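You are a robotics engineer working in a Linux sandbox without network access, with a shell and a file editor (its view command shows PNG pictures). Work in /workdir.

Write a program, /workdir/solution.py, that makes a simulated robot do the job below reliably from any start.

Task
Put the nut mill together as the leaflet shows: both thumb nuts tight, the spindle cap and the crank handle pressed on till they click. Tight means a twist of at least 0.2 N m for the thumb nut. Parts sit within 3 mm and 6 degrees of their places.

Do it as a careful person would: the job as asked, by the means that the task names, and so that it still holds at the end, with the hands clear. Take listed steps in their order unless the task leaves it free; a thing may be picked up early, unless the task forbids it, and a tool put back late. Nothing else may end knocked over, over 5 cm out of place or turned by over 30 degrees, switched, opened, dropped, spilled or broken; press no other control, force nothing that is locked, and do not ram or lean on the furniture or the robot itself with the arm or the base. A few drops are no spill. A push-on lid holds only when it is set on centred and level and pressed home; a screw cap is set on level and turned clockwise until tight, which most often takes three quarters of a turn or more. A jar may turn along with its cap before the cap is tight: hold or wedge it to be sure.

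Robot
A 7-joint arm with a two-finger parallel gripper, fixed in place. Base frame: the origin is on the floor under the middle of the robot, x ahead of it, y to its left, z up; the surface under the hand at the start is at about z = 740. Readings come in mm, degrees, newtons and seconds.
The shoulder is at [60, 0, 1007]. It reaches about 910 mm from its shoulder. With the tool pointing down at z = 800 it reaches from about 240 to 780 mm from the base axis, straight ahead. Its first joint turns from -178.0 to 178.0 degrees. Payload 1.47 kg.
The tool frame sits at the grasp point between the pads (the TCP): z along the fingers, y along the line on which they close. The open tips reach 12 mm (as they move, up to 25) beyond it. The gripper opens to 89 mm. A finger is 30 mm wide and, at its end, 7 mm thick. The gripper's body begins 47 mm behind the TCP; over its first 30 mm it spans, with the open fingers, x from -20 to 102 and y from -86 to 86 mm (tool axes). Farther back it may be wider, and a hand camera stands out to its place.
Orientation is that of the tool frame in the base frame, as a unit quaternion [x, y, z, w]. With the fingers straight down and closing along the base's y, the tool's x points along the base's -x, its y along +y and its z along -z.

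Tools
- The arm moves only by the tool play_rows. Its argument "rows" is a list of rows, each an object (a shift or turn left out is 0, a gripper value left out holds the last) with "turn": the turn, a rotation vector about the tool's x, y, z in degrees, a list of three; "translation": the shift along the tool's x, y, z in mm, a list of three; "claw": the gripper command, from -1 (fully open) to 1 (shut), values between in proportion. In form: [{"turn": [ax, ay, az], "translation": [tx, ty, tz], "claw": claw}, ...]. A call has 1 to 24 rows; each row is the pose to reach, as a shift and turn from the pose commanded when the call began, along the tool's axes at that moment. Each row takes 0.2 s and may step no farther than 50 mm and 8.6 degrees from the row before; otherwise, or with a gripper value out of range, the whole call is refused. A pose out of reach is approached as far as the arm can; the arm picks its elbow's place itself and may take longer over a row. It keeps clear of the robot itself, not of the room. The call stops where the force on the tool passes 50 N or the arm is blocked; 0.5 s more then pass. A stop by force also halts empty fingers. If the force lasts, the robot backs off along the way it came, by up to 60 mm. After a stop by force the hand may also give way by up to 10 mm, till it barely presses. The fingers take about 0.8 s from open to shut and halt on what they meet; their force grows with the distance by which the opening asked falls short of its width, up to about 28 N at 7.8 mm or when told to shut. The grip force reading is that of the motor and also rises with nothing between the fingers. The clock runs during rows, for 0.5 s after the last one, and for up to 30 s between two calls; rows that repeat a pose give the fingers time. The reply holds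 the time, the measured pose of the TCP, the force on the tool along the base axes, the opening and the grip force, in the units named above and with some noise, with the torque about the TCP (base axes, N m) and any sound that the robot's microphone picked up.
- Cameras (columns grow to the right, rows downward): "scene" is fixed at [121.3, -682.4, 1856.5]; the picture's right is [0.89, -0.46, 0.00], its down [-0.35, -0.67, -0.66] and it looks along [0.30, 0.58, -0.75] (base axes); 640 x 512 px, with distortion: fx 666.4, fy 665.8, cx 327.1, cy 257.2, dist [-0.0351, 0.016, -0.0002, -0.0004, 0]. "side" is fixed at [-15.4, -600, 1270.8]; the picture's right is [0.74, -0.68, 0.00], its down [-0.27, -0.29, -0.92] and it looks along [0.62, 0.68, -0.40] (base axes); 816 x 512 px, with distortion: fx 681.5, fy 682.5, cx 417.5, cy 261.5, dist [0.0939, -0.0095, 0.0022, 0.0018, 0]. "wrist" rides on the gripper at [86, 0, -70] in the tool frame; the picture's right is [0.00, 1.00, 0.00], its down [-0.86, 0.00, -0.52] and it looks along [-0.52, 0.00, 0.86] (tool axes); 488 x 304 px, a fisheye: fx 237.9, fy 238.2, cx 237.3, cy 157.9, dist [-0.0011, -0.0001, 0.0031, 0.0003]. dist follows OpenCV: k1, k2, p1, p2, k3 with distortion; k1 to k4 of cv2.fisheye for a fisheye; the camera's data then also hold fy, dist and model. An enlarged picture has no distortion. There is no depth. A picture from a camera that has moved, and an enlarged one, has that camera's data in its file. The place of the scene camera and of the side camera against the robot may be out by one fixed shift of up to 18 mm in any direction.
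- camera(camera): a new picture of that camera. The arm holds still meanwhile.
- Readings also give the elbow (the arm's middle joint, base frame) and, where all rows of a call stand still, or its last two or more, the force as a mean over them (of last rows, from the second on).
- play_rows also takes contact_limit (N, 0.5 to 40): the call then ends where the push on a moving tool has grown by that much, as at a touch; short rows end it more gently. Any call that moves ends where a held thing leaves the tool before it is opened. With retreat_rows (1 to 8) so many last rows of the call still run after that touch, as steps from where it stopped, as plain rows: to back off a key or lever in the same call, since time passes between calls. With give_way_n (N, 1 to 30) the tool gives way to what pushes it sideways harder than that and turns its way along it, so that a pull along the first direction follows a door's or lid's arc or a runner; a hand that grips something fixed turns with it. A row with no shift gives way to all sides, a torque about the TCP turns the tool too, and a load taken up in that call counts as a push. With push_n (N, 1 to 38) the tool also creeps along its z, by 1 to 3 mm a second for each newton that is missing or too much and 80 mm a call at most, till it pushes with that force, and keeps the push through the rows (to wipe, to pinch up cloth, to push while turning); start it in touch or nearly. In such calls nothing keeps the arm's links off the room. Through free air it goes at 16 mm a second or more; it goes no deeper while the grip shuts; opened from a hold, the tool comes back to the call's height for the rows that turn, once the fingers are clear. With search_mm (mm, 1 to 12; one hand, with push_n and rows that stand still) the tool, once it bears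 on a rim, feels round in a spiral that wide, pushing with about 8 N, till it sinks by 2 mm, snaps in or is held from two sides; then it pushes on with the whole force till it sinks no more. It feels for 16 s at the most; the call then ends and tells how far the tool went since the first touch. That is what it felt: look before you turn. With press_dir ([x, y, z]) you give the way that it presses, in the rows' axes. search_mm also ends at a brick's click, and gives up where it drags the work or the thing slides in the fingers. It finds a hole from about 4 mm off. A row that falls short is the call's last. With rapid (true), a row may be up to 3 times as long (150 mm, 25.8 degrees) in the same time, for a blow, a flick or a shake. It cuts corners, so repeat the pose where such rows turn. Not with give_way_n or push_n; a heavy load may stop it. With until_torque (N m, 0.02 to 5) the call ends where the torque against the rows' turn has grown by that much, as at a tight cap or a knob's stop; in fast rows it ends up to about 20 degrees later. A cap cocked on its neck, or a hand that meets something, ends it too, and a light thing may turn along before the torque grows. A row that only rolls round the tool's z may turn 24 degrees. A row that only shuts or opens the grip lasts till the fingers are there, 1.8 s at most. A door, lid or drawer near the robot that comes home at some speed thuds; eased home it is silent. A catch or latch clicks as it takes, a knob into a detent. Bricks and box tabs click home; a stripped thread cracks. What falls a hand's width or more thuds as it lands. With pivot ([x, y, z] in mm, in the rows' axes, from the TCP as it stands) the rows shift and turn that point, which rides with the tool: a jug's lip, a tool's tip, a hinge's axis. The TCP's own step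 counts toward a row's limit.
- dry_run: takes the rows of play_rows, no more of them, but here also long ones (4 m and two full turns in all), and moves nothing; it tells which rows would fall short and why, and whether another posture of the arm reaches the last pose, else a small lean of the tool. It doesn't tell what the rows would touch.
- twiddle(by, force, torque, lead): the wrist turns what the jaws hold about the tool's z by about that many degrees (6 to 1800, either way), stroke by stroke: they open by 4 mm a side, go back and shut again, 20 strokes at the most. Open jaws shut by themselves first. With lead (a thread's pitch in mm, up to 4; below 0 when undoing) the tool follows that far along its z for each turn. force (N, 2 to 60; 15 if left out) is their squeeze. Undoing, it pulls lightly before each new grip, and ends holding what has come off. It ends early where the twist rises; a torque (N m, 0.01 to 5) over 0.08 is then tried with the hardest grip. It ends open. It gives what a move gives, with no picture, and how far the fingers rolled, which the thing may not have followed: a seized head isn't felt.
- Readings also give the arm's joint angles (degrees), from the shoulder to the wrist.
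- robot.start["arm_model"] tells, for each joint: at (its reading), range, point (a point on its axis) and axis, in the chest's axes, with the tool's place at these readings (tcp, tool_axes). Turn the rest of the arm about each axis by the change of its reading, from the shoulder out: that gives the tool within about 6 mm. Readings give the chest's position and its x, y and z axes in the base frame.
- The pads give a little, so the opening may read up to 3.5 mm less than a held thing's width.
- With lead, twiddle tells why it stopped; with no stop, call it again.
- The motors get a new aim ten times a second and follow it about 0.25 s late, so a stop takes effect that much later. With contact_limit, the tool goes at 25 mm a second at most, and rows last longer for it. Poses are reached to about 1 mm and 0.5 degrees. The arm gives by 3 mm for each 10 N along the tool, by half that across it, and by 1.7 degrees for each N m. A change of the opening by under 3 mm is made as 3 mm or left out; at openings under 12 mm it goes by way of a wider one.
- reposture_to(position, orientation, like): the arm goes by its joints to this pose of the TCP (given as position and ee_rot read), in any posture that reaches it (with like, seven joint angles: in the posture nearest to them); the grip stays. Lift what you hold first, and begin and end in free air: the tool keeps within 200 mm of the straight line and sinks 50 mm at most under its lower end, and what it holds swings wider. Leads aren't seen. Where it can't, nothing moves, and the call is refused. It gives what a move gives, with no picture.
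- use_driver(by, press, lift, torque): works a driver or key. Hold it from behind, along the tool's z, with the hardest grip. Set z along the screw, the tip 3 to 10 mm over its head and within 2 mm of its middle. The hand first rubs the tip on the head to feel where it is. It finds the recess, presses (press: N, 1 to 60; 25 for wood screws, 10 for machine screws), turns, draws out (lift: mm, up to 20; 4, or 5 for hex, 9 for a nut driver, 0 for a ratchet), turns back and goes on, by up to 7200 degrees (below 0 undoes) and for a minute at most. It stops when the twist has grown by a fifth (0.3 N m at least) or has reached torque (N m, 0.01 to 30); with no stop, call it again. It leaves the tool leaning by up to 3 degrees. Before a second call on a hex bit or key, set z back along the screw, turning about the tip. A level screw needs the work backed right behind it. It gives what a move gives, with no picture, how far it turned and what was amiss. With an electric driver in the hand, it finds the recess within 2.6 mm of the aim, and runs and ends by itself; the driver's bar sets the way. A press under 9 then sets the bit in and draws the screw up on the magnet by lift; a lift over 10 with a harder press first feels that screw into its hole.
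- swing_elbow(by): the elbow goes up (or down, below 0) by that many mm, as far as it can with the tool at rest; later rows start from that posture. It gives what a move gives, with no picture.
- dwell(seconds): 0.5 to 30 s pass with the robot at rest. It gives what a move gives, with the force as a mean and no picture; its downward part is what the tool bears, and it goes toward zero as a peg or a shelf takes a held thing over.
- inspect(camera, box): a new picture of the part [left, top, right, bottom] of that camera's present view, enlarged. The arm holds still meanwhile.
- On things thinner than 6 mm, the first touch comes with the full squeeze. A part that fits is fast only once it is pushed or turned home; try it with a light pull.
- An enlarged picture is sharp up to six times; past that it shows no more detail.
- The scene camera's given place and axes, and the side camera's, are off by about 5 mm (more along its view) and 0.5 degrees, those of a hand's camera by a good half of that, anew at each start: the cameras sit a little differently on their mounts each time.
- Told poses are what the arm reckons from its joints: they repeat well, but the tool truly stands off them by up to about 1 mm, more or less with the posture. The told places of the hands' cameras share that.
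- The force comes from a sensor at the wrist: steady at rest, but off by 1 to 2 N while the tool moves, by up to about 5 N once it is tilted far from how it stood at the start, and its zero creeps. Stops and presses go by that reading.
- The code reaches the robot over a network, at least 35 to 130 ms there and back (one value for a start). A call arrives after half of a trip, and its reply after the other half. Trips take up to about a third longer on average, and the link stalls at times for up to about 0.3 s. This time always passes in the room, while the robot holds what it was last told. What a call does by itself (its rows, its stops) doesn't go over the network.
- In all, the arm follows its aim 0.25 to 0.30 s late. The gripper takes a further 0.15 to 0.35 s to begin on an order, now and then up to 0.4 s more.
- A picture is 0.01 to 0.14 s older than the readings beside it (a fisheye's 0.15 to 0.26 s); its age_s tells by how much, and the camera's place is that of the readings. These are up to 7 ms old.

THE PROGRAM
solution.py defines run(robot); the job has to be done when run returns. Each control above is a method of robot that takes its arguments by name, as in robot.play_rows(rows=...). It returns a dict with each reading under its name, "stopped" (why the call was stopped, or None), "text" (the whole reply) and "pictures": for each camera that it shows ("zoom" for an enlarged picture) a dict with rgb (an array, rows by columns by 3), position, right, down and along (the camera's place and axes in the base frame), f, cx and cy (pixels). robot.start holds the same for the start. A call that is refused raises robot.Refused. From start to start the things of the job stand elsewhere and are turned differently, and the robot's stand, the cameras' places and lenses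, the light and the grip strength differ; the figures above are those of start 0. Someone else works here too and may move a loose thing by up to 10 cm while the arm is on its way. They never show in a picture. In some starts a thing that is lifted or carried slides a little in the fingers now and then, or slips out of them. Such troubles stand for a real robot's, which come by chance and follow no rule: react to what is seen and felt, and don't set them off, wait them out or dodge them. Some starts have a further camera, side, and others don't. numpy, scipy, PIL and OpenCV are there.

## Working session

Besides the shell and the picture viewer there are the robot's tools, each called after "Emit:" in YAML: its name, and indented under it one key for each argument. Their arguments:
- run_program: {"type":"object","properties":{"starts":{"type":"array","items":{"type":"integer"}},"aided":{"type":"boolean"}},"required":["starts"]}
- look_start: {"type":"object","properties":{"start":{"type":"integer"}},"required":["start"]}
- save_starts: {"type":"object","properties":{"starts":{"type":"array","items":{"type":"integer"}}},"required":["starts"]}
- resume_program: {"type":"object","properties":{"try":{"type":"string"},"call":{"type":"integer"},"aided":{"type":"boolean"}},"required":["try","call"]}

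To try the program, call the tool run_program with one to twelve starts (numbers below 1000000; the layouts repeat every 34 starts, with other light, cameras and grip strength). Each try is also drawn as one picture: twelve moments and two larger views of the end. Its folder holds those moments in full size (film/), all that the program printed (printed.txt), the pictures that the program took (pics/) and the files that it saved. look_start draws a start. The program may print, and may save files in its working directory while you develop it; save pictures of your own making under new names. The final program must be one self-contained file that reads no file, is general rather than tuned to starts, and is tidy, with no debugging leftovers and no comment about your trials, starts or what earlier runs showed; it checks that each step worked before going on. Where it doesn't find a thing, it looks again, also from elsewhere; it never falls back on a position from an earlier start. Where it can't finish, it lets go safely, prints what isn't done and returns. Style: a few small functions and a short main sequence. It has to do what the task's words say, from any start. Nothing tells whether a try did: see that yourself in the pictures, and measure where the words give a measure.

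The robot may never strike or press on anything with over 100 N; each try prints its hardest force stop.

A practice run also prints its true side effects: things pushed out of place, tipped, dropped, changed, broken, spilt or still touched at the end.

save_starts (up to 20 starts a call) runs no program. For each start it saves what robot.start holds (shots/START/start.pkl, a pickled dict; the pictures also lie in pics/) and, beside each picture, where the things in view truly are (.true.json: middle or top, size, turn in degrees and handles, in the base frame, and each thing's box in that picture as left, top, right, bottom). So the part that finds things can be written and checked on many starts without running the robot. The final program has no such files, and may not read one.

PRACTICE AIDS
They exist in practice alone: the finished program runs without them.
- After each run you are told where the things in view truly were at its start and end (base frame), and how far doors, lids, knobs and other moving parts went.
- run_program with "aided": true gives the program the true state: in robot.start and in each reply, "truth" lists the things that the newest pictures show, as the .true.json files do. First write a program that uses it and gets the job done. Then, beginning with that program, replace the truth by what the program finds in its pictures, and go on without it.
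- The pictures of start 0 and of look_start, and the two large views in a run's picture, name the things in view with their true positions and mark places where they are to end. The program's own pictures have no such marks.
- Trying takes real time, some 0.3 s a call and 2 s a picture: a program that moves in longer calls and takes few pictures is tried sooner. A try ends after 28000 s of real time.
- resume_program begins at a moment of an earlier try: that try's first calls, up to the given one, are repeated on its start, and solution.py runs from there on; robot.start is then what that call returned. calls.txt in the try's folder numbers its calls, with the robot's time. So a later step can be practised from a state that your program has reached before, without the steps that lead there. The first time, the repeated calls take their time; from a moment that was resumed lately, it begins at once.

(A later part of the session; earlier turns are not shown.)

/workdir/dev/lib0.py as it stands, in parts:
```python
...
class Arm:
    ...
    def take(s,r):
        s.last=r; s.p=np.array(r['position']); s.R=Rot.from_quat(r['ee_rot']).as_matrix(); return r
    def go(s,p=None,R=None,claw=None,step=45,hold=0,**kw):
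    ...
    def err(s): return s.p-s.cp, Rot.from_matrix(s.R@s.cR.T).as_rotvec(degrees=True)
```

```bash
cd /workdir; d=$(ls -d runs/* | tail -1); cat $d/printed.txt | head -70; ls $d/pics
```

```text
0.6513288021087646 dict_keys(['stopped', 'text', 't', 'position', 'ee_rot', 'contact_force', 'torque', 'gripper_width', 'gripper_force', 'joint angles', 'elbow', "joints allow a turn about the tool's z of", 'chest position', 'chest axes', 'pictures']) dict_keys([]) (array([ 0.4, -0.2,  0.5]), array([ 0.23, -0.  , -0.  ]))
t: 1.7
position: [516.4, 128.8, 1000.5]
ee_rot: [0.0, 1.0, 0.002, 0.0]
contact_force: [0.3, 0.2, -0.2]
torque: [-0.05, 0.06, 0.0]
gripper_width: 88.9
gripper_force: 0.0
joint angles: [24.5, -0.4, -8.8, 111.8, 0.1, 68.5, -164.3]
elbow: [108.9, 12.9, 1300.1]
joints allow a turn about the tool's z of: [330.0, -10.0]
chest position: [0.0, -0.0, 1006.9]
chest axes: [[1.0, 0.0, 0.0], [0.0, 1.0, 0.0], [0.0, 0.0, 1.0]]
0.9057831764221191 dict_keys(['stopped', 'text', 'taken', 'pictures'])
taken
0.7653203010559082 dict_keys(['stopped', 'text', '3.90 times; it has an f, cx and cy of its own', 'pictures']) {'position': array([ 431. ,  126.9, 1070.1]), 'right': array([0., 1., 0.]), 'down': array([ 0.86, -0.  ,  0.52]), 'along': array([ 0.52, -0.  , -0.86]), 'f': 927.3, 'cx': 232.2, 'cy': 276.8, 'age_s': 0.212} (488, 488, 3)
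3.90 times; it has an f, cx and cy of its own
0.7010343074798584 dict_keys(['stopped', 'text', '1.25 times; it has an f, cx and cy of its own', 'pictures']) {'position': array([ 430.9,  127. , 1070.2]), 'right': array([0., 1., 0.]), 'down': array([ 0.86, -0.  ,  0.52]), 'along': array([ 0.52, -0.  , -0.86]), 'f': 296.3, 'cx': 635.1, 'cy': 635.1, 'age_s': 0.212} (488, 488, 3)
0.7999527454376221 dict_keys(['stopped', 'text', '0.97 times; it has an f, cx and cy of its own', 'pictures']) {'position': array([ 430.9,  127.2, 1070.2]), 'right': array([0., 1., 0.]), 'down': array([ 0.86, -0.  ,  0.52]), 'along': array([ 0.52, -0.  , -0.86]), 'f': 229.7, 'cx': 238.0, 'cy': 248.7, 'age_s': 0.225} (488, 488, 3)
0.38255834579467773 (array([ 0.2, -0.2,  0.3]), array([ 0.  , -0.11, -0.11]))
t: 3.1
position: [516.2, 128.8, 1000.3]
ee_rot: [0.001, 1.0, 0.0, 0.001]
contact_force: [0.2, 0.0, 0.0]
mean force: [0.21, 0.02, 0.01]
torque: [0.01, 0.04, 0.0]
gripper_width: 88.9
gripper_force: 0.0
joint angles: [24.5, -0.4, -8.8, 111.9, 0.0, 68.5, -164.1]
elbow: [108.9, 12.9, 1300.1]
chest position: [0.0, -0.0, 1006.9]
chest axes: [[1.0, 0.0, 0.0], [0.0, 1.0, 0.0], [0.0, 0.0, 1.0]]
[0.3, 0, 0] 0.33 3.9 (array([-0.1, -0.2,  0.3]), array([ 0.  , -0.11, -0.11])) [0.1, -0.2, 0.0]
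    (array([-0.1, -0.2,  0.3]), array([ 0.  , -0.11, -0.11])) [0.2, 0.0, -0.3]
[0.3, 0, 0] 0.67 5.8 (array([0.6, 0.2, 0.2]), array([ 0.  , -0.  , -0.11])) [0.0, -0.3, 0.3]
    (array([0.6, 0.2, 0.5]), array([ 0.  , -0.11, -0.11])) [0.2, -0.2, 0.2]
[0, 0.5, 0] 0.33 7.8 (array([ 0.6, -0.3,  0.4]), array([ 0.  , -0.11, -0.11])) [0.0, -0.1, 0.0]
    (array([ 0.6, -0.2,  0.4]), array([ 0.  , -0.11, -0.11])) [0.1, -0.4, 0.1]
[0, 0, -1] 0.34 9.7 (array([-0.1,  0.2,  0.5]), array([ 0.  , -0.11, -0.11])) [-0.1, -0.1, 0.0]
    (array([-0.1,  0.1,  0.5]), array([ 0.  , -0.11, -0.11])) [0.3, -0.1, -0.1]
[-2, 0, 0] 0.73 11.6 (array([ 0.6, -0.4,  0.6]), array([ 0.  , -0.11, -0.11])) [0.0, -0.1, 0.3]
    (array([ 0.6, -0.4,  0.5]), array([ 0.  , -0.11, -0.11])) [-0.1, -0.3, 0.3]
[0, -30, 0] 0.34 13.5 (array([-0.2,  0.3,  0.3]), array([ 0.11, -0.11, -0.  ])) [-0.1, 0.3, 0.2]
    (array([0. , 0.2, 0.4]), array([ 0.  , -0.11, -0.11])) [-0.1, -0.1, 0.1]
[100, 0, 0] 0.47 15.8 (array([0.7, 0. , 0.3]), array([ 0.  ,  0.11, -0.11])) [0.2, 0.2, 0.0]
    (array([0. , 0.1, 0.3]), array([ 0.  , -0.11, -0.11])) [-0.1, -0.2, 0.0]
[0, -200, 0] 0.91 19.3 (array([0.6, 1.6, 0.1]), array([ 0.  , -0.  , -0.11])) [0.2, -0.2, -0.1]
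    (array([0.6, 1.5, 0.3]), array([ 0.  , -0.  , -0.11])) [0.0, -0.1, 0.2]
[-200, 0, 0] 0.88 22.8 (array([ 0.7, -0.5,  0. ]), array([ 0.  , -0.  , -0.11])) [0.0, 0.1, 0.2]
    (array([ 0.7, -0.4,  0. ]), array([ 0.  , -0.  , -0.11])) [-0.1, 0.0, 0.2]
-0.5 66.8 0.1 25.1
0 44.1 0.1 26.4
0.5 22.0 0.1 28.0
0.8 8.0 0.1 29.3
1 0.0 22.4 30.4
would fall short: row 1 (row 1: joint 7 at its end (1 is at the shoulder); short by 159.0 mm and 0.0 degrees; no clear posture reaches the last pose from here)
000_scene.json
000_scene.png
000_side.json
000_side.png
000_wrist.json
000_wrist.png
002_wrist.json
002_wrist.png
003_zoom.json
003_zoom.png
004_zoom.json
004_zoom.png
005_zoom.json
005_zoom.png
030_wrist.json
030_wrist.png
032_wrist.json
032_wrist.png
035_wrist.json
035_wrist.png
037_wrist.json
037_wrist.png
039_wrist.json
039_wrist.png
```

```bash
cd /workdir/runs/004_start0/pics; python3 - <<'E'
from PIL import Image
im=Image.new('RGB',(488*3,488+304*2))
for k,n in enumerate(['003_zoom','004_zoom','005_zoom']): im.paste(Image.open(n+'.png'),(k*488,0))
for k,n in enumerate(['002','030','032','035','037','039']): im.paste(Image.open(n+'_wrist.png'),(k%3*488,488+k//3*304))
im.save('/tmp/a.png')
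E
cd /workdir; python3 - <<'E'
import pickle
for i in range(17):
    s=pickle.load(open(f'shots/{i}/start.pkl','rb')); print(i,s['position'],s['joint angles'])
E
```

```text
0 [437.1, 307.0, 1033.8] [36.9, 1.3, 2.2, 104.4, 0.0, 74.2, -140.8]
1 [391.6, -1.7, 1048.3] [81.8, -61.1, -48.9, 126.6, -42.1, 100.1, -136.3]
2 [467.8, -209.1, 1084.0] [-29.2, -3.9, 1.9, 102.1, 0.1, 81.8, 152.6]
3 [407.7, 344.7, 1057.7] [43.2, 2.0, 1.6, 99.7, -0.1, 78.3, -135.2]
4 [407.1, 46.8, 1080.6] [81.1, -46.6, -47.6, 119.8, -32.6, 94.7, -139.0]
5 [373.5, 118.1, 1092.0] [69.4, -35.7, -34.1, 121.6, -19.1, 89.3, -139.1]
6 [406.7, 53.8, 1059.6] [81.6, -47.5, -48.9, 123.4, -33.8, 91.9, -137.4]
7 [408.3, 26.4, 1034.9] [77.9, -49.9, -50.8, 127.3, -36.4, 89.7, -140.2]
8 [409.5, -92.4, 1043.1] [-34.0, -23.9, 15.8, 126.8, 6.5, 76.4, 158.9]
9 [481.2, -12.7, 1007.8] [82.8, -39.5, -66.7, 119.1, -36.3, 81.0, -151.6]
10 [312.8, -311.9, 1066.6] [-49.4, -15.2, -1.4, 116.4, -0.3, 78.7, 129.5]
11 [510.6, -51.0, 1009.4] [97.3, -60.5, -68.6, 110.2, -54.9, 97.3, -144.8]
12 [447.7, 58.0, 1071.2] [85.2, -38.8, -55.2, 115.1, -31.0, 89.6, -142.9]
13 [438.0, 13.0, 1034.3] [80.0, -46.0, -55.9, 122.7, -36.6, 87.9, -144.3]
14 [372.4, 121.1, 1100.3] [69.5, -35.2, -33.5, 120.1, -18.6, 90.3, -139.0]
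15 [289.2, 275.7, 1046.2] [50.1, -23.5, 0.1, 126.8, 0.0, 76.7, -129.9]
16 [391.1, -24.4, 1085.8] [68.5, -49.9, -44.8, 121.4, -32.8, 97.3, -148.8]
```

View /tmp/a.png

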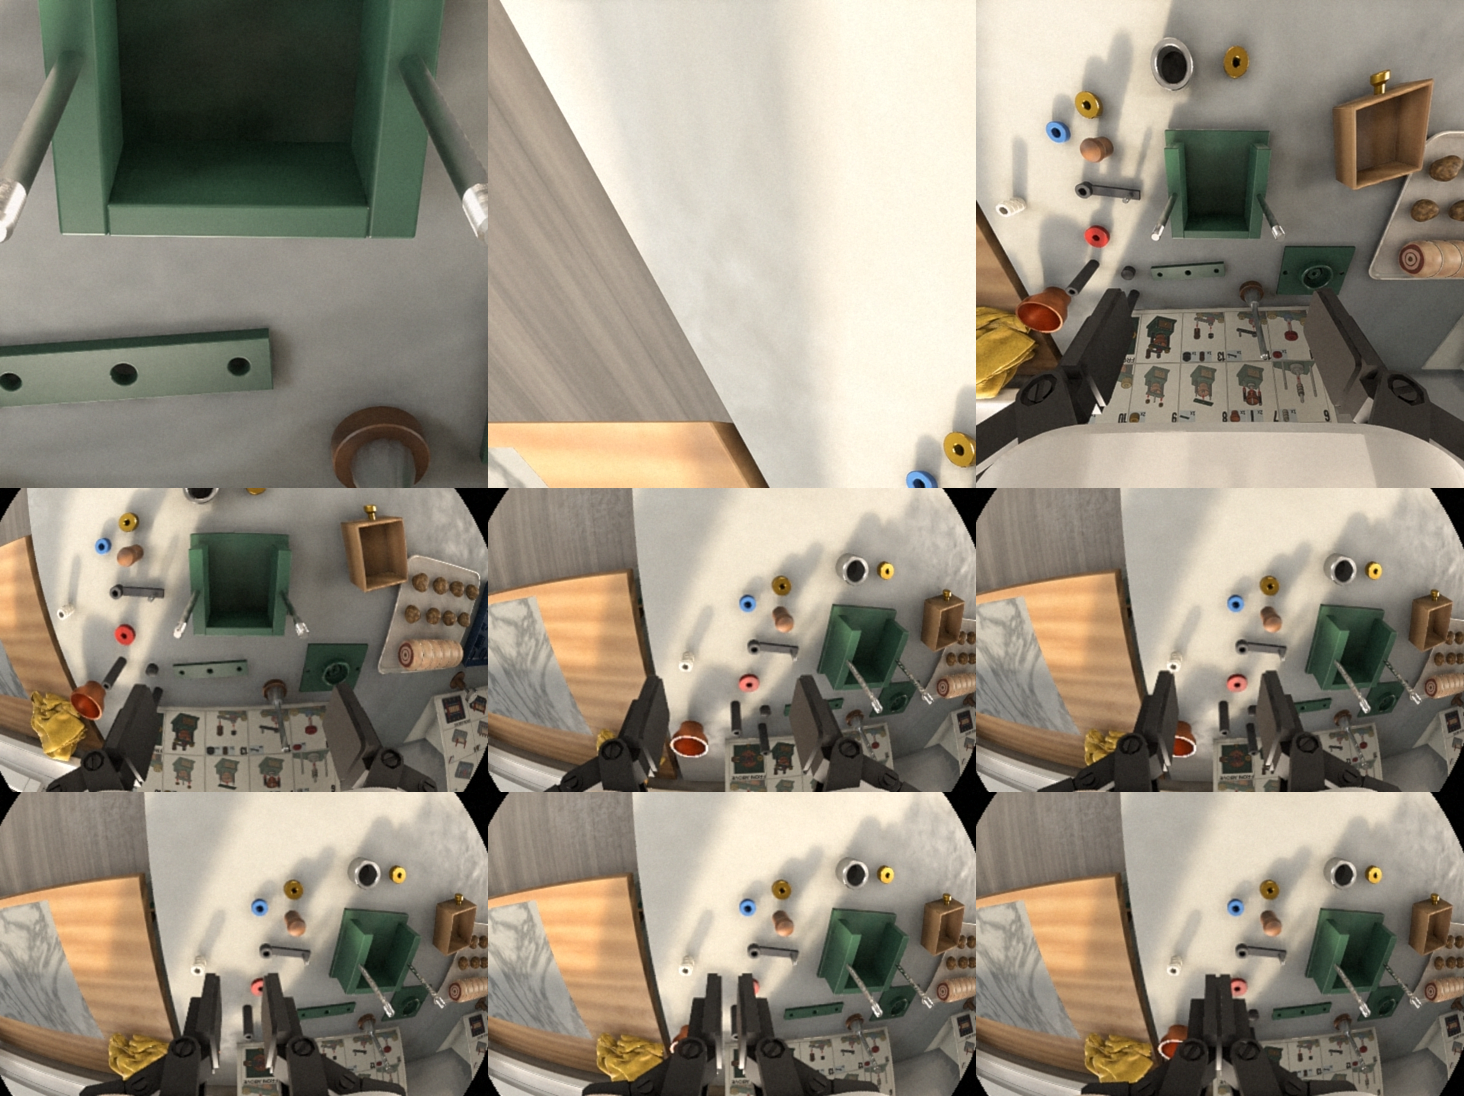

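```bash
cd /workdir; cat >> dev/lib0.py <<'E'
def pose(phi, lean=0.):
    """camera side towards azimuth phi; lean>0 raises the camera side"""
    return Rot.from_euler('z',phi,degrees=True).as_matrix()@Rot.from_euler('y',-lean,degrees=True).as_matrix()@np.diag([1.,-1,-1])
def axes(p): return np.array([p['right'],p['down'],p['along']])
def proj(p,X):
    c=(np.atleast_2d(X)-p['position'])@axes(p).T
    if p.get('model')=='fisheye':
        r=np.hypot(c[:,0],c[:,1]); th=np.arctan2(r,c[:,2]); k=p['dist']
        d=th*(1+k[0]*th**2+k[1]*th**4+k[2]*th**6+k[3]*th**8); xy=c[:,:2]*(d/np.maximum(r,1e-9))[:,None]
    else: xy=c[:,:2]/c[:,2:]
    return xy*[p['f'],p.get('fy',p['f'])]+[p['cx'],p['cy']]
CAM=np.array([86,0,-70.]); CAX=np.array([[0,1,0],[-0.8557,0,-0.5175],[-0.5175,0,0.8557]])
def wzoom(a,X,half):
    w=dict(a.r.start['pictures']['wrist']); w['position']=a.p+a.R@CAM; w['right'],w['down'],w['along']=CAX@a.R.T
    u,v=proj(w,X)[0]; h=max(half/np.linalg.norm(X-w['position'])*w['f'],12)
    return a.r.inspect(camera='wrist',box=[int(max(u-h,0)),int(max(v-h,0)),int(min(u+h,488)),int(min(v+h,304))])['pictures']['zoom']
def nominal(a,p,R,j7):
    az=np.degrees(np.arctan2(p[1],p[0]))
    r=a.take(a.r.reposture_to(position=list(map(float,p)),orientation=Rot.from_matrix(R).as_quat().tolist(),like=[az,-5,0,105,0,75,j7]))
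    a.cp=np.array(p,float); a.cR=R; return r
E
cat dev/lib0.py > solution.py; cat >> solution.py <<'E'
def run(robot):
    a=Arm(robot); out=[]
    T=[t for t in robot.start['truth']]
    T.append(dict(name='handle',centre=[466,-5,762],size=[24,24,45]))
    r=nominal(a,[450,-100,1080],pose(0),0); print(r['text'], a.err())
    cam=robot.start['pictures']['side']
    P=np.array([400,-150,1080.]); los=P+[0,0,80]-cam['position']; los/=np.linalg.norm(los)
    az=np.degrees(np.arctan2(los[1],los[0])); el=np.degrees(np.arcsin(los[2]))
    B=pose(az,el)
    for turn in (0,90):
        a.go(P,B@Rot.from_euler('z',turn,degrees=True).as_matrix(),hold=2)
        for claw in (-1,0,0.55,1):
            a.go(claw=claw); 
            u,v=proj(cam,P+[0,0,80])[0]
            z=robot.inspect(camera='side',box=[int(u-150),int(max(v-140,0)),int(u+150),int(v+140)])['pictures']['zoom']
            out.append(('grip%d_%g'%(turn,claw),z,a.last))
    a.go([450,0,1050],pose(0),claw=-1)
    for t in T:
        c=np.array(t['centre'],float); az=np.degrees(np.arctan2(c[1],c[0]))
        for k,(phi,lean,off) in enumerate(((az,25,-15),(az+70 if c[0]<600 else az+140,0,45))):
            R=pose(phi,lean); d=np.array([np.cos(np.radians(phi)),np.sin(np.radians(phi)),0])
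            cz=1070 if k==0 else 1030
            C=c+d*(cz-c[2])*np.tan(np.radians(off+15 if k==0 else off)); C[2]=cz
            p=C-R@CAM
            if np.hypot(*p[:2])>720: p[:2]*=720/np.hypot(*p[:2])
            r=a.go(p,R,hold=2)
            z=wzoom(a,c,0.6*max(t['size']))
            out.append((t['name'],z,a.last)); print(t['name'],r['stopped'],a.err(),r['joint angles'],z['f'])
    pickle.dump(out,open('out.pkl','wb'))
E
```

```text
(no output)
```

Emit:
run_program:
  starts: [0]
  aided: true

```text
start 0: the program ran to its end; ended at 154 s after 88 calls; force stops 0; side effects: none; picture: runs/005_start0/film.png
truly, at the start (base frame, mm): nut mill base middle [516.0, 129.0, 825.0], turned -91.0 degrees; meal cup middle [450.0, 320.0, 764.0], turned -72.0 degrees; mill deck middle [675.0, 301.0, 750.0], turned -90.0 degrees; burr ring middle [389.0, 82.0, 754.0], turned -139.0 degrees; burr spindle middle [718.0, 194.0, 813.0], turned -88.0 degrees; feed auger middle [547.0, -166.0, 756.0], turned -84.0 degrees; copper hopper middle [736.0, -177.0, 766.0], turned -127.0 degrees; spacer sleeve middle [658.0, -84.0, 777.0], turned -66.0 degrees; spacer sleeve middle [726.0, -26.0, 777.0], turned -116.0 degrees; mill bridge middle [673.0, 80.0, 744.0], turned -85.0 degrees; blue thrust collar middle [452.0, -71.0, 746.0], turned 178.0 degrees; red setting ring middle [602.0, -61.0, 745.0], turned 143.0 degrees; mill crank middle [530.0, -25.0, 756.0], turned 83.0 degrees; thumb nut middle [424.0, -23.0, 747.0], turned 171.0 degrees; thumb nut middle [385.0, 150.0, 747.0], turned 12.0 degrees; spindle cap middle [673.0, -25.0, 749.0], turned 26.0 degrees
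truly, at the end (base frame, mm): nut mill base middle [516.0, 129.0, 825.0], turned -91.0 degrees; meal cup middle [450.0, 320.0, 764.0], turned -72.0 degrees; mill deck middle [675.0, 301.0, 750.0], turned -90.0 degrees; burr ring middle [389.0, 82.0, 754.0], turned -139.0 degrees; burr spindle middle [718.0, 194.0, 813.0], turned -88.0 degrees; feed auger middle [547.0, -166.0, 756.0], turned -84.0 degrees; copper hopper middle [736.0, -177.0, 766.0], turned -127.0 degrees; spacer sleeve middle [658.0, -84.0, 777.0], turned -66.0 degrees; spacer sleeve middle [726.0, -26.0, 777.0], turned -116.0 degrees; mill bridge middle [673.0, 80.0, 744.0], turned -85.0 degrees; blue thrust collar middle [452.0, -71.0, 746.0], turned 178.0 degrees; red setting ring middle [602.0, -61.0, 745.0], turned 143.0 degrees; mill crank middle [530.0, -25.0, 756.0], turned 83.0 degrees; thumb nut middle [424.0, -23.0, 747.0], turned 171.0 degrees; thumb nut middle [385.0, 150.0, 747.0], turned 12.0 degrees; spindle cap middle [673.0, -25.0, 749.0], turned 26.0 degrees
one (array([-0.19,  0.22,  0.2 ]), array([-0.06,  0.15,  0.1 ])) [-66.1, 12.3, 75.0, 113.5, -13.2, 64.0, -118.2] 1820.5
spacer sleeve None (array([ 0.53, -0.33, -0.51]), array([ 0.02,  0.04, -0.17])) [-37.2, 15.9, 37.4, 109.5, -16.8, 33.8, 11.2] 1540.6
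spacer sleeve None (array([ 0.01,  0.14, -0.4 ]), array([ 0.04,  0.11, -0.15])) [-45.0, 31.2, 67.3, 97.2, -30.0, 72.3, -108.9] 1820.5
mill bridge None (array([-0.08, -0.29,  0.29]), array([ 0.14, -0.22,  0.06])) [-42.5, 5.9, 50.8, 121.5, -9.3, 29.8, 7.3] 974.9
mill bridge None (array([-0.09, -0.07, -0.1 ]), array([ 0.19, -0.18, -0.13])) [-45.2, 8.8, 71.2, 114.5, -9.3, 62.8, -116.5] 1179.9
blue thrust collar None (array([-0.13, -0.  , -0.11]), array([ 0.22, -0.16, -0.07])) [-47.2, -51.0, 34.6, 158.9, 42.9, 47.2, -33.4] 1820.5
blue thrust collar None (array([ 0.13, -0.2 ,  0.  ]), array([ 0.04,  0.16, -0.15])) [-48.1, 12.7, 64.2, 110.7, -12.6, 64.4, -39.8] 1820.5
red setting ring None (array([-0.29, -0.68, -0.21]), array([0.21, 0.01, 0.08])) [-62.4, -16.2, 54.5, 135.3, 26.5, 31.4, -20.3] 1820.5
red setting ring None (array([ 0.17, -0.03, -0.5 ]), array([-0.04, -0.11, -0.27])) [-32.5, -14.2, 41.2, 129.4, 10.5, 61.7, -131.2] 1820.5
mill crank None (array([ 0.31, -0.48, -0.71]), array([ 0.14, -0.19, -0.08])) [-53.7, -36.7, 48.2, 147.1, 45.6, 40.6, -33.6] 1427.3
mill crank None (array([ 0.75, -0.04, -0.6 ]), array([-0.06,  0.1 , -0.14])) [-33.8, 32.4, 63.0, 93.2, -29.9, 73.2, -32.6] 1686.3
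thumb nut None (array([ 0.19, -0.32, -0.61]), array([ 0.2 , -0.08,  0.1 ])) [-148.7, 61.4, 147.0, 163.5, -42.4, 53.1, 30.8] 1820.5
thumb nut None (array([ 0.69, -0.3 , -0.1 ]), array([ 0.16, -0.03,  0.01])) [-81.5, -2.0, 100.4, 117.8, 2.4, 61.8, -49.1] 1820.5
thumb nut None (array([-0.14, -0.34, -0.41]), array([ 0.12,  0.  , -0.02])) [-126.7, 59.6, 154.4, 165.0, -36.2, 51.2, 31.7] 1820.5
thumb nut None (array([ 0.62, -0.05, -0.2 ]), array([-0.16, -0.  ,  0.01])) [-75.7, -2.3, 122.3, 116.7, 2.0, 62.3, -45.7] 1820.5
spindle cap None (array([ 0.43, -0.1 , -0.71]), array([-0.11,  0.04, -0.01])) [-110.5, -10.8, 106.4, 121.8, 19.6, 31.2, -14.1] 1820.5
spindle cap None (array([ 0.12, -0.  , -0.4 ]), array([-0.15, -0.07,  0.04])) [-106.7, -5.3, 117.7, 115.2, 5.2, 62.5, -129.1] 1820.5
handle None (array([ 0.56, -0.32, -0.61]), array([-0.13, -0.18,  0.12])) [-149.3, 46.5, 148.9, 158.5, -36.4, 42.2, 26.4] 1820.5
handle None (array([ 0.12, -0.35, -0.2 ]), array([ 0.22, -0.12,  0.09])) [-104.1, -10.7, 120.0, 111.3, 10.5, 63.4, -57.9] 1820.5
```

```bash
cd /workdir; head -22 runs/005_start0/printed.txt; cat > dev/mont.py <<'E'
from PIL import Image, ImageDraw
import numpy as np
def mont(ims,path,cols=4,names=None,scale=1.):
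    ims=[Image.fromarray(i) if isinstance(i,np.ndarray) else (Image.open(i).convert('RGB') if isinstance(i,str) else i) for i in ims]
    if scale!=1: ims=[i.resize((int(i.width*scale),int(i.height*scale)),Image.LANCZOS) for i in ims]
    w=max(i.width for i in ims); h=max(i.height for i in ims)
    im=Image.new('RGB',(w*min(cols,len(ims)),h*((len(ims)+cols-1)//cols))); d=ImageDraw.Draw(im)
    for k,i in enumerate(ims):
        im.paste(i,(k%cols*w,k//cols*h))
        if names: d.text((k%cols*w+3,k//cols*h+3),str(names[k]),fill=(255,0,255))
    im.save(path)
E
python3 - <<'E'
import sys,pickle; sys.path.insert(0,'dev')
from mont import *
o=pickle.load(open('runs/005_start0/out.pkl','rb'))
mont([o[i][1]['rgb'][:,150:670] for i in (0,2,3,4,6,7)],'/tmp/g.png',3,[o[i][0] for i in (0,2,3,4,6,7)])
mont([x[1]['rgb'] for x in o[8:24]],'/tmp/a.png',4,[x[0] for x in o[8:24]],0.85)
mont([x[1]['rgb'] for x in o[26:]],'/tmp/b.png',4,[x[0] for x in o[26:]],0.85)
E
```

```text
t: 3.3
position: [450.1, -99.9, 1079.8]
ee_rot: [1.0, 0.0, 0.002, -0.001]
contact_force: [-0.1, 0.1, 0.0]
torque: [0.0, 0.0, 0.0]
gripper_width: 88.9
gripper_force: 0.1
joint angles: [-2.4, -15.2, -10.4, 113.9, -2.6, 80.9, -12.0]
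elbow: [33.0, -8.1, 1303.0]
chest position: [0.0, -0.0, 1006.9]
chest axes: [[1.0, 0.0, 0.0], [0.0, 1.0, 0.0], [0.0, 0.0, 1.0]] (array([ 0.1,  0.1, -0.2]), array([ 0.11, -0.23,  0.  ]))
nut mill base None (array([-0.08,  0.53, -0.11]), array([-0.03, -0.14, -0.05])) [9.8, -24.4, 6.6, 149.4, 3.3, 29.7, -0.1] 495.8
nut mill base None (array([ 0.04, -0.56, -0.2 ]), array([ 0.16, -0.01, -0.04])) [21.7, 11.7, 6.6, 103.8, -1.3, 64.5, -55.3] 577.8
meal cup None (array([ 0.31, -0.17, -0.41]), array([ 0.04, -0.08,  0.  ])) [23.6, -18.3, 16.7, 143.9, 6.1, 28.8, 0.5] 1026.5
meal cup None (array([0.35, 0.38, 0.3 ]), array([-0.  ,  0.  ,  0.11])) [37.3, 27.8, 23.5, 83.0, -11.3, 71.5, -43.5] 1238.9
mill deck None (array([-0.13, -0.7 , -0.51]), array([-0.07,  0.07,  0.19])) [22.1, 16.0, 4.6, 105.5, -3.9, 33.8, 4.9] 1065.8
mill deck None (array([-0.18, -0.07,  0.  ]), array([-0.07,  0.36,  0.1 ])) [14.6, 19.0, 29.1, 96.3, -9.6, 67.5, -118.1] 1268.9
burr ring None (array([-0.58, -0.13, -0.71]), array([-0.27, -0.22,  0.02])) [-9.2, -65.9, 23.7, 168.1, 30.4, 52.9, -19.9] 1820.5
burr ring None (array([ 0.54, -0.41, -0.5 ]), array([-0.09, -0.08, -0.02])) [-2.7, -4.8, 38.9, 122.4, 3.3, 61.4, -47.3] 1820.5
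burr spindle None (array([-0.41, -0.59, -0.41]), array([0.15, 0.09, 0.1 ])) [-7.5, 17.8, 26.3, 105.1, -14.2, 34.5, 10.9] 716.5
burr spindle None (array([-0.26, -0.21, -0.3 ]), array([-0.11,  0.02,  0.06])) [-11.7, 33.3, 49.5, 84.4, -25.8, 74.2, -115.0] 841.6
feed auger None (array([-0.12, -0.64, -0.31]), array([ 0.02, -0.24,  0.16])) [-63.7, -21.2, 43.5, 141.0, 29.9, 32.1, -24.5] 1820.5
```

View /tmp/g.png

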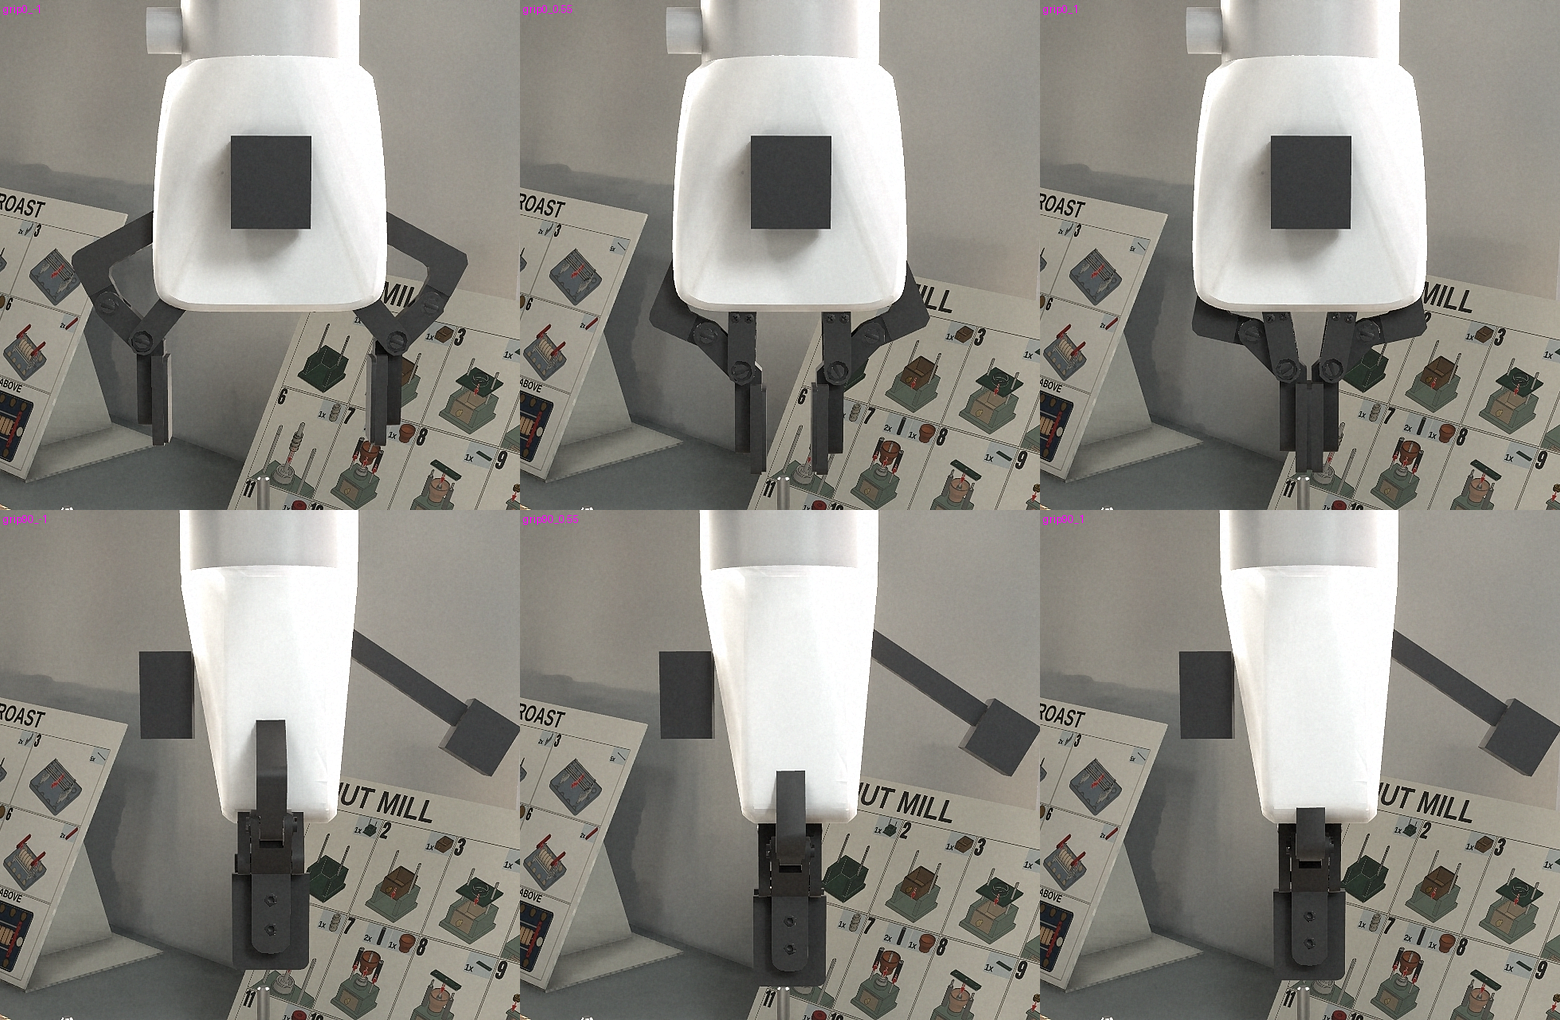

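View /tmp/a.png

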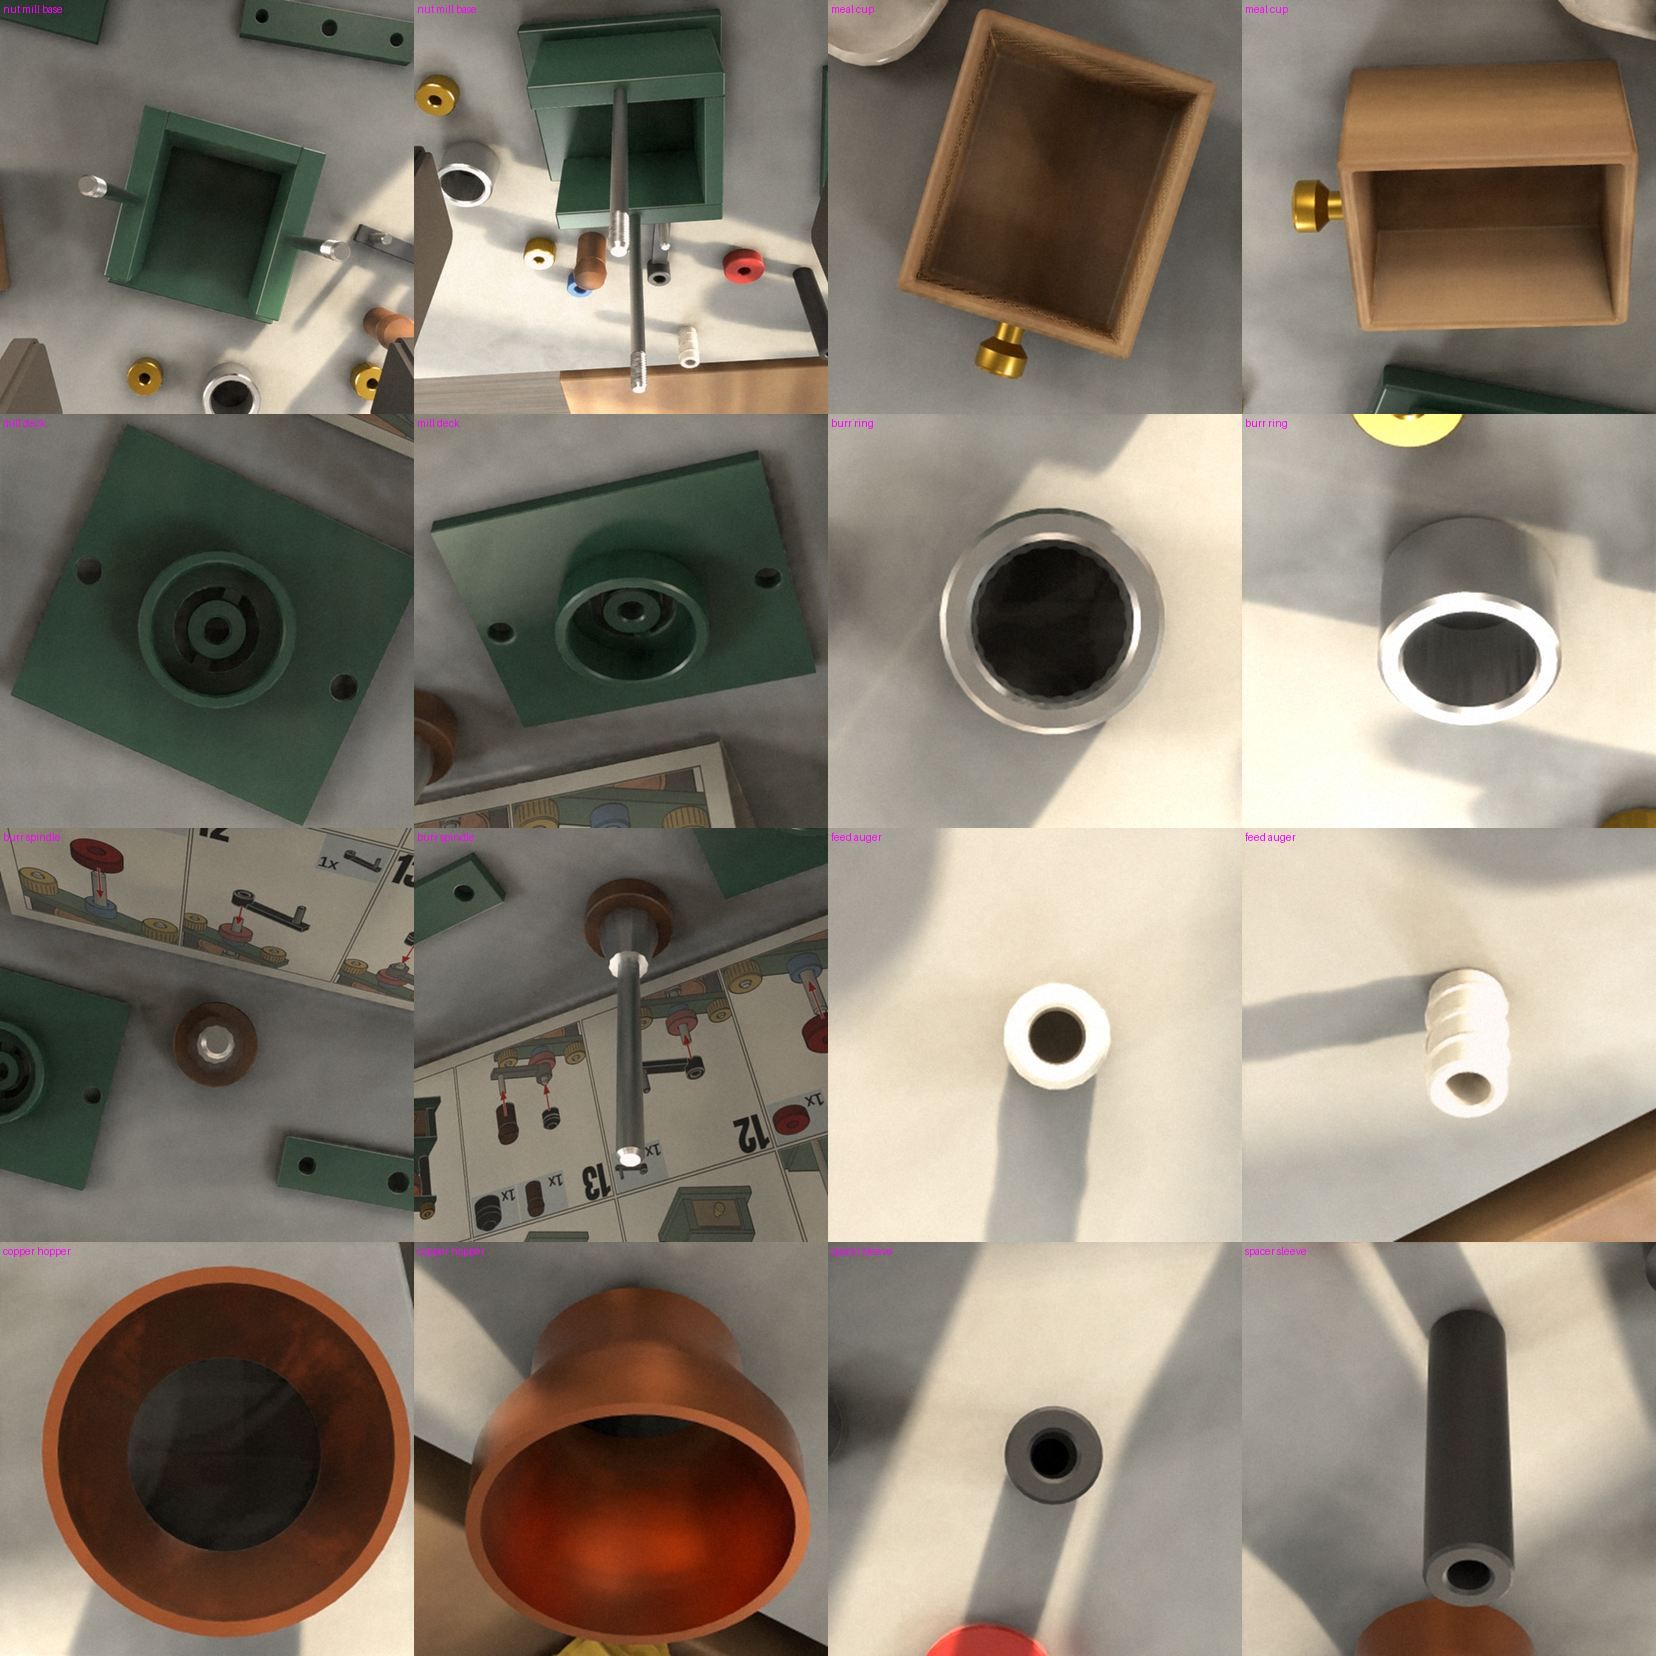

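View /tmp/b.png

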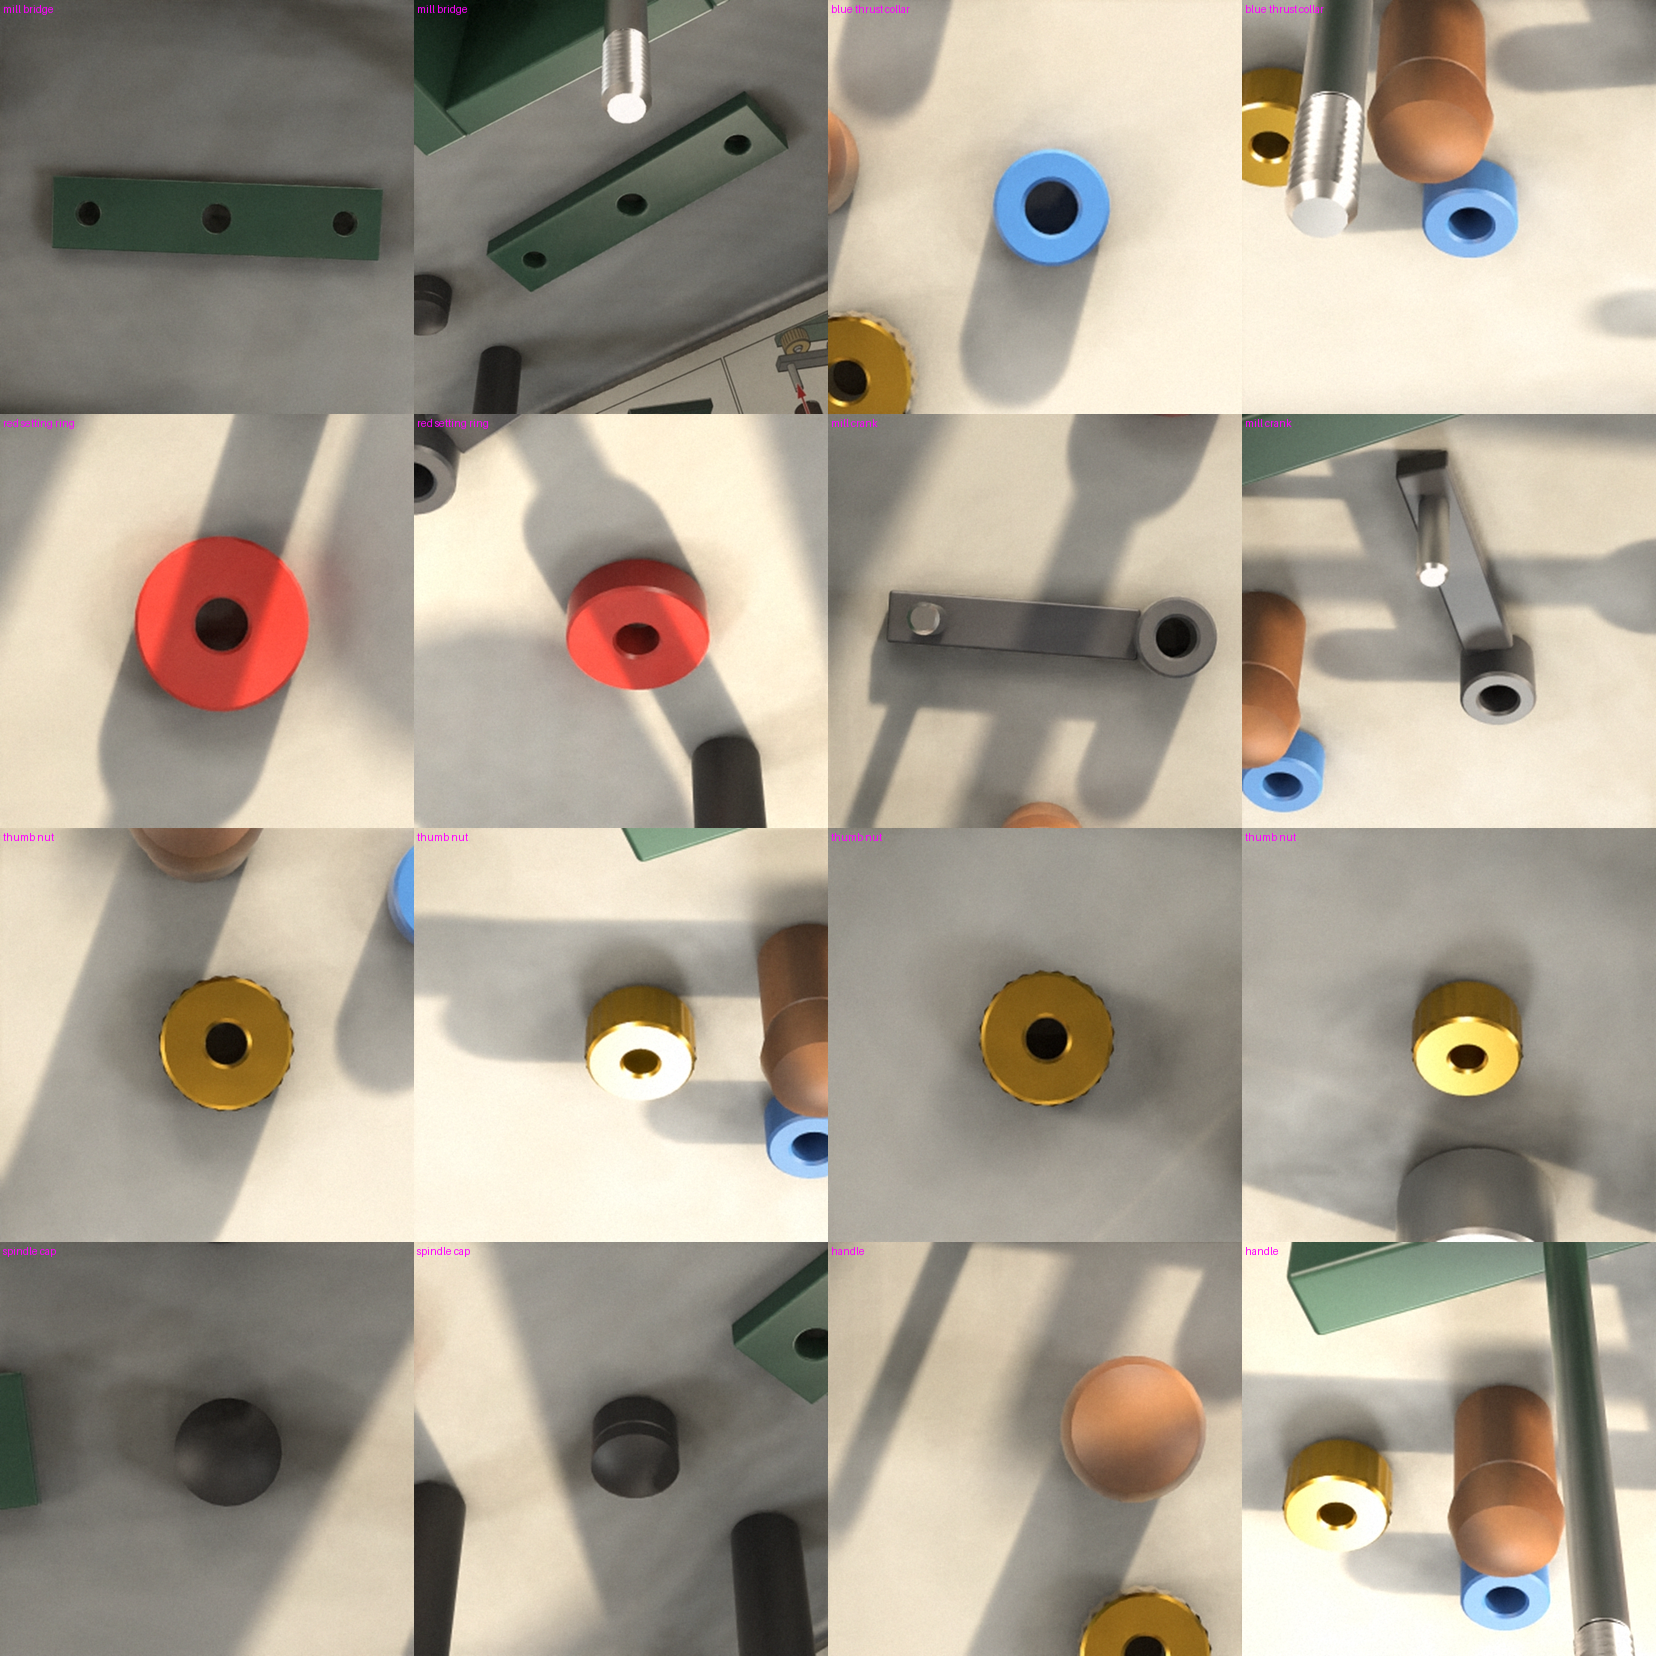

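```bash
cd /workdir; cat > dev/meas0.py <<'E'
import sys,pickle; sys.path.insert(0,'dev')
import numpy as np, cv2
from mont import *
from lib0 import *
o=pickle.load(open('runs/005_start0/out.pkl','rb'))
def rect(p,c,z,half,res):
    g=np.arange(-half,half,res); X,Y=np.meshgrid(c[0]+g,c[1]+g)
    uv=proj(p,np.c_[X.ravel(),Y.ravel(),np.full(X.size,z)]).reshape(*X.shape,2).astype(np.float32)
    return cv2.remap(p['rgb'],uv[...,0],uv[...,1],cv2.INTER_CUBIC)
# radial profile of edge strength of the nadir views
C={'burr ring':((389,82),768,25),'feed auger':((547,-166),772,12),'copper hopper':((736,-177),792,41),'spacer sleeve':((658,-84),814,12),'blue thrust collar':((452,-71),752,14),'red setting ring':((602,-61),751,20),'thumb nut':((424,-23),754,16),'spindle cap':((673,-25),752,13),'handle':((469,-14),773,17),'mill deck':((675,301),761,30),'burr spindle':((718,194),879,8)}
from scipy.signal import find_peaks
for n,(c,z,R) in C.items():
    p=[x[1] for x in o if x[0]==n][0]
    res=0.1; im=rect(p,c,z,R+10,res).astype(np.float32); N=im.shape[0]/2
    def prof(dx,dy):
        P=cv2.warpPolar(im,(int(R/res),180),(N+dx/res,N+dy/res),R/res,cv2.INTER_LINEAR)
        return np.linalg.norm(np.gradient(cv2.GaussianBlur(P,(0,0),0.7),axis=1),axis=2)
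    best=(0,0)
    for st,k in((1,7),(0.25,4),(0.05,4)):
        best=max([(best[0]+i*st,best[1]+j*st) for i in range(-k,k+1) for j in range(-k,k+1)],key=lambda d:(np.median(prof(*d),0)[20:]**2).sum())
    s=np.median(prof(*best),0); pk,_=find_peaks(s,prominence=0.3)
    print(n,np.round(best,2),[(round(i*res,1),round(float(s[i]),1)) for i in pk.tolist()])
E
python3 dev/meas0.py
```

```text
burr ring [ 2.35 -4.1 ] [(0.2, 1.5), (1.3, 1.2), (14.4, 10.3), (15.8, 34.5), (16.3, 1.6), (17.1, 10.7), (20.7, 17.3), (21.8, 24.2), (24.6, 1.1)]
feed auger [ 1.1 -4.7] [(0.7, 1.7), (1.8, 1.1), (2.9, 1.2), (4.9, 22.3), (5.5, 52.6), (6.3, 1.6), (8.5, 1.0), (10.2, 21.7)]
copper hopper [ 0.5  -4.85] [(0.2, 1.9), (2.4, 1.2), (20.0, 3.7), (34.6, 27.6), (37.8, 24.7)]
spacer sleeve [ 1.6 -5.2] [(0.9, 0.8), (3.2, 1.4), (3.7, 1.9), (4.5, 23.8), (5.3, 9.8), (8.7, 8.6), (9.4, 47.8), (10.8, 1.3)]
blue thrust collar [ 1.8  -4.25] [(0.2, 1.4), (0.8, 1.9), (5.4, 44.2), (6.4, 12.1), (11.2, 14.2), (12.0, 15.0)]
red setting ring [ 1.8  -4.45] [(0.8, 1.4), (2.4, 1.2), (3.5, 1.2), (5.4, 20.7), (6.4, 5.8), (11.3, 1.1), (17.2, 5.6), (18.0, 15.1), (19.4, 1.4)]
thumb nut [ 1.2  -4.75] [(4.3, 29.0), (5.2, 11.5), (12.6, 8.8), (13.4, 22.2), (14.5, 1.7)]
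spindle cap [ 1.8 -4.9] [(0.7, 1.2), (2.5, 1.2), (4.4, 1.2), (6.2, 1.1), (11.0, 14.2), (11.8, 1.2)]
handle [-5.1 -5. ] [(0.2, 1.6), (0.9, 1.6), (4.7, 2.1), (6.7, 1.5), (7.3, 1.5), (8.0, 1.4), (9.4, 1.2), (10.3, 1.3), (12.5, 1.2)]
mill deck [ 3.05 -4.05] [(1.4, 1.1), (4.2, 8.8), (5.1, 4.8), (9.8, 11.4), (10.5, 2.5), (14.3, 5.3), (14.8, 2.7), (21.5, 2.3), (22.4, 8.5), (23.3, 4.5), (26.1, 2.5), (26.9, 5.1)]
burr spindle [ 3.  -3.8] [(0.3, 1.1), (3.5, 18.3), (5.0, 17.6), (6.4, 1.7), (7.7, 1.1)]
```

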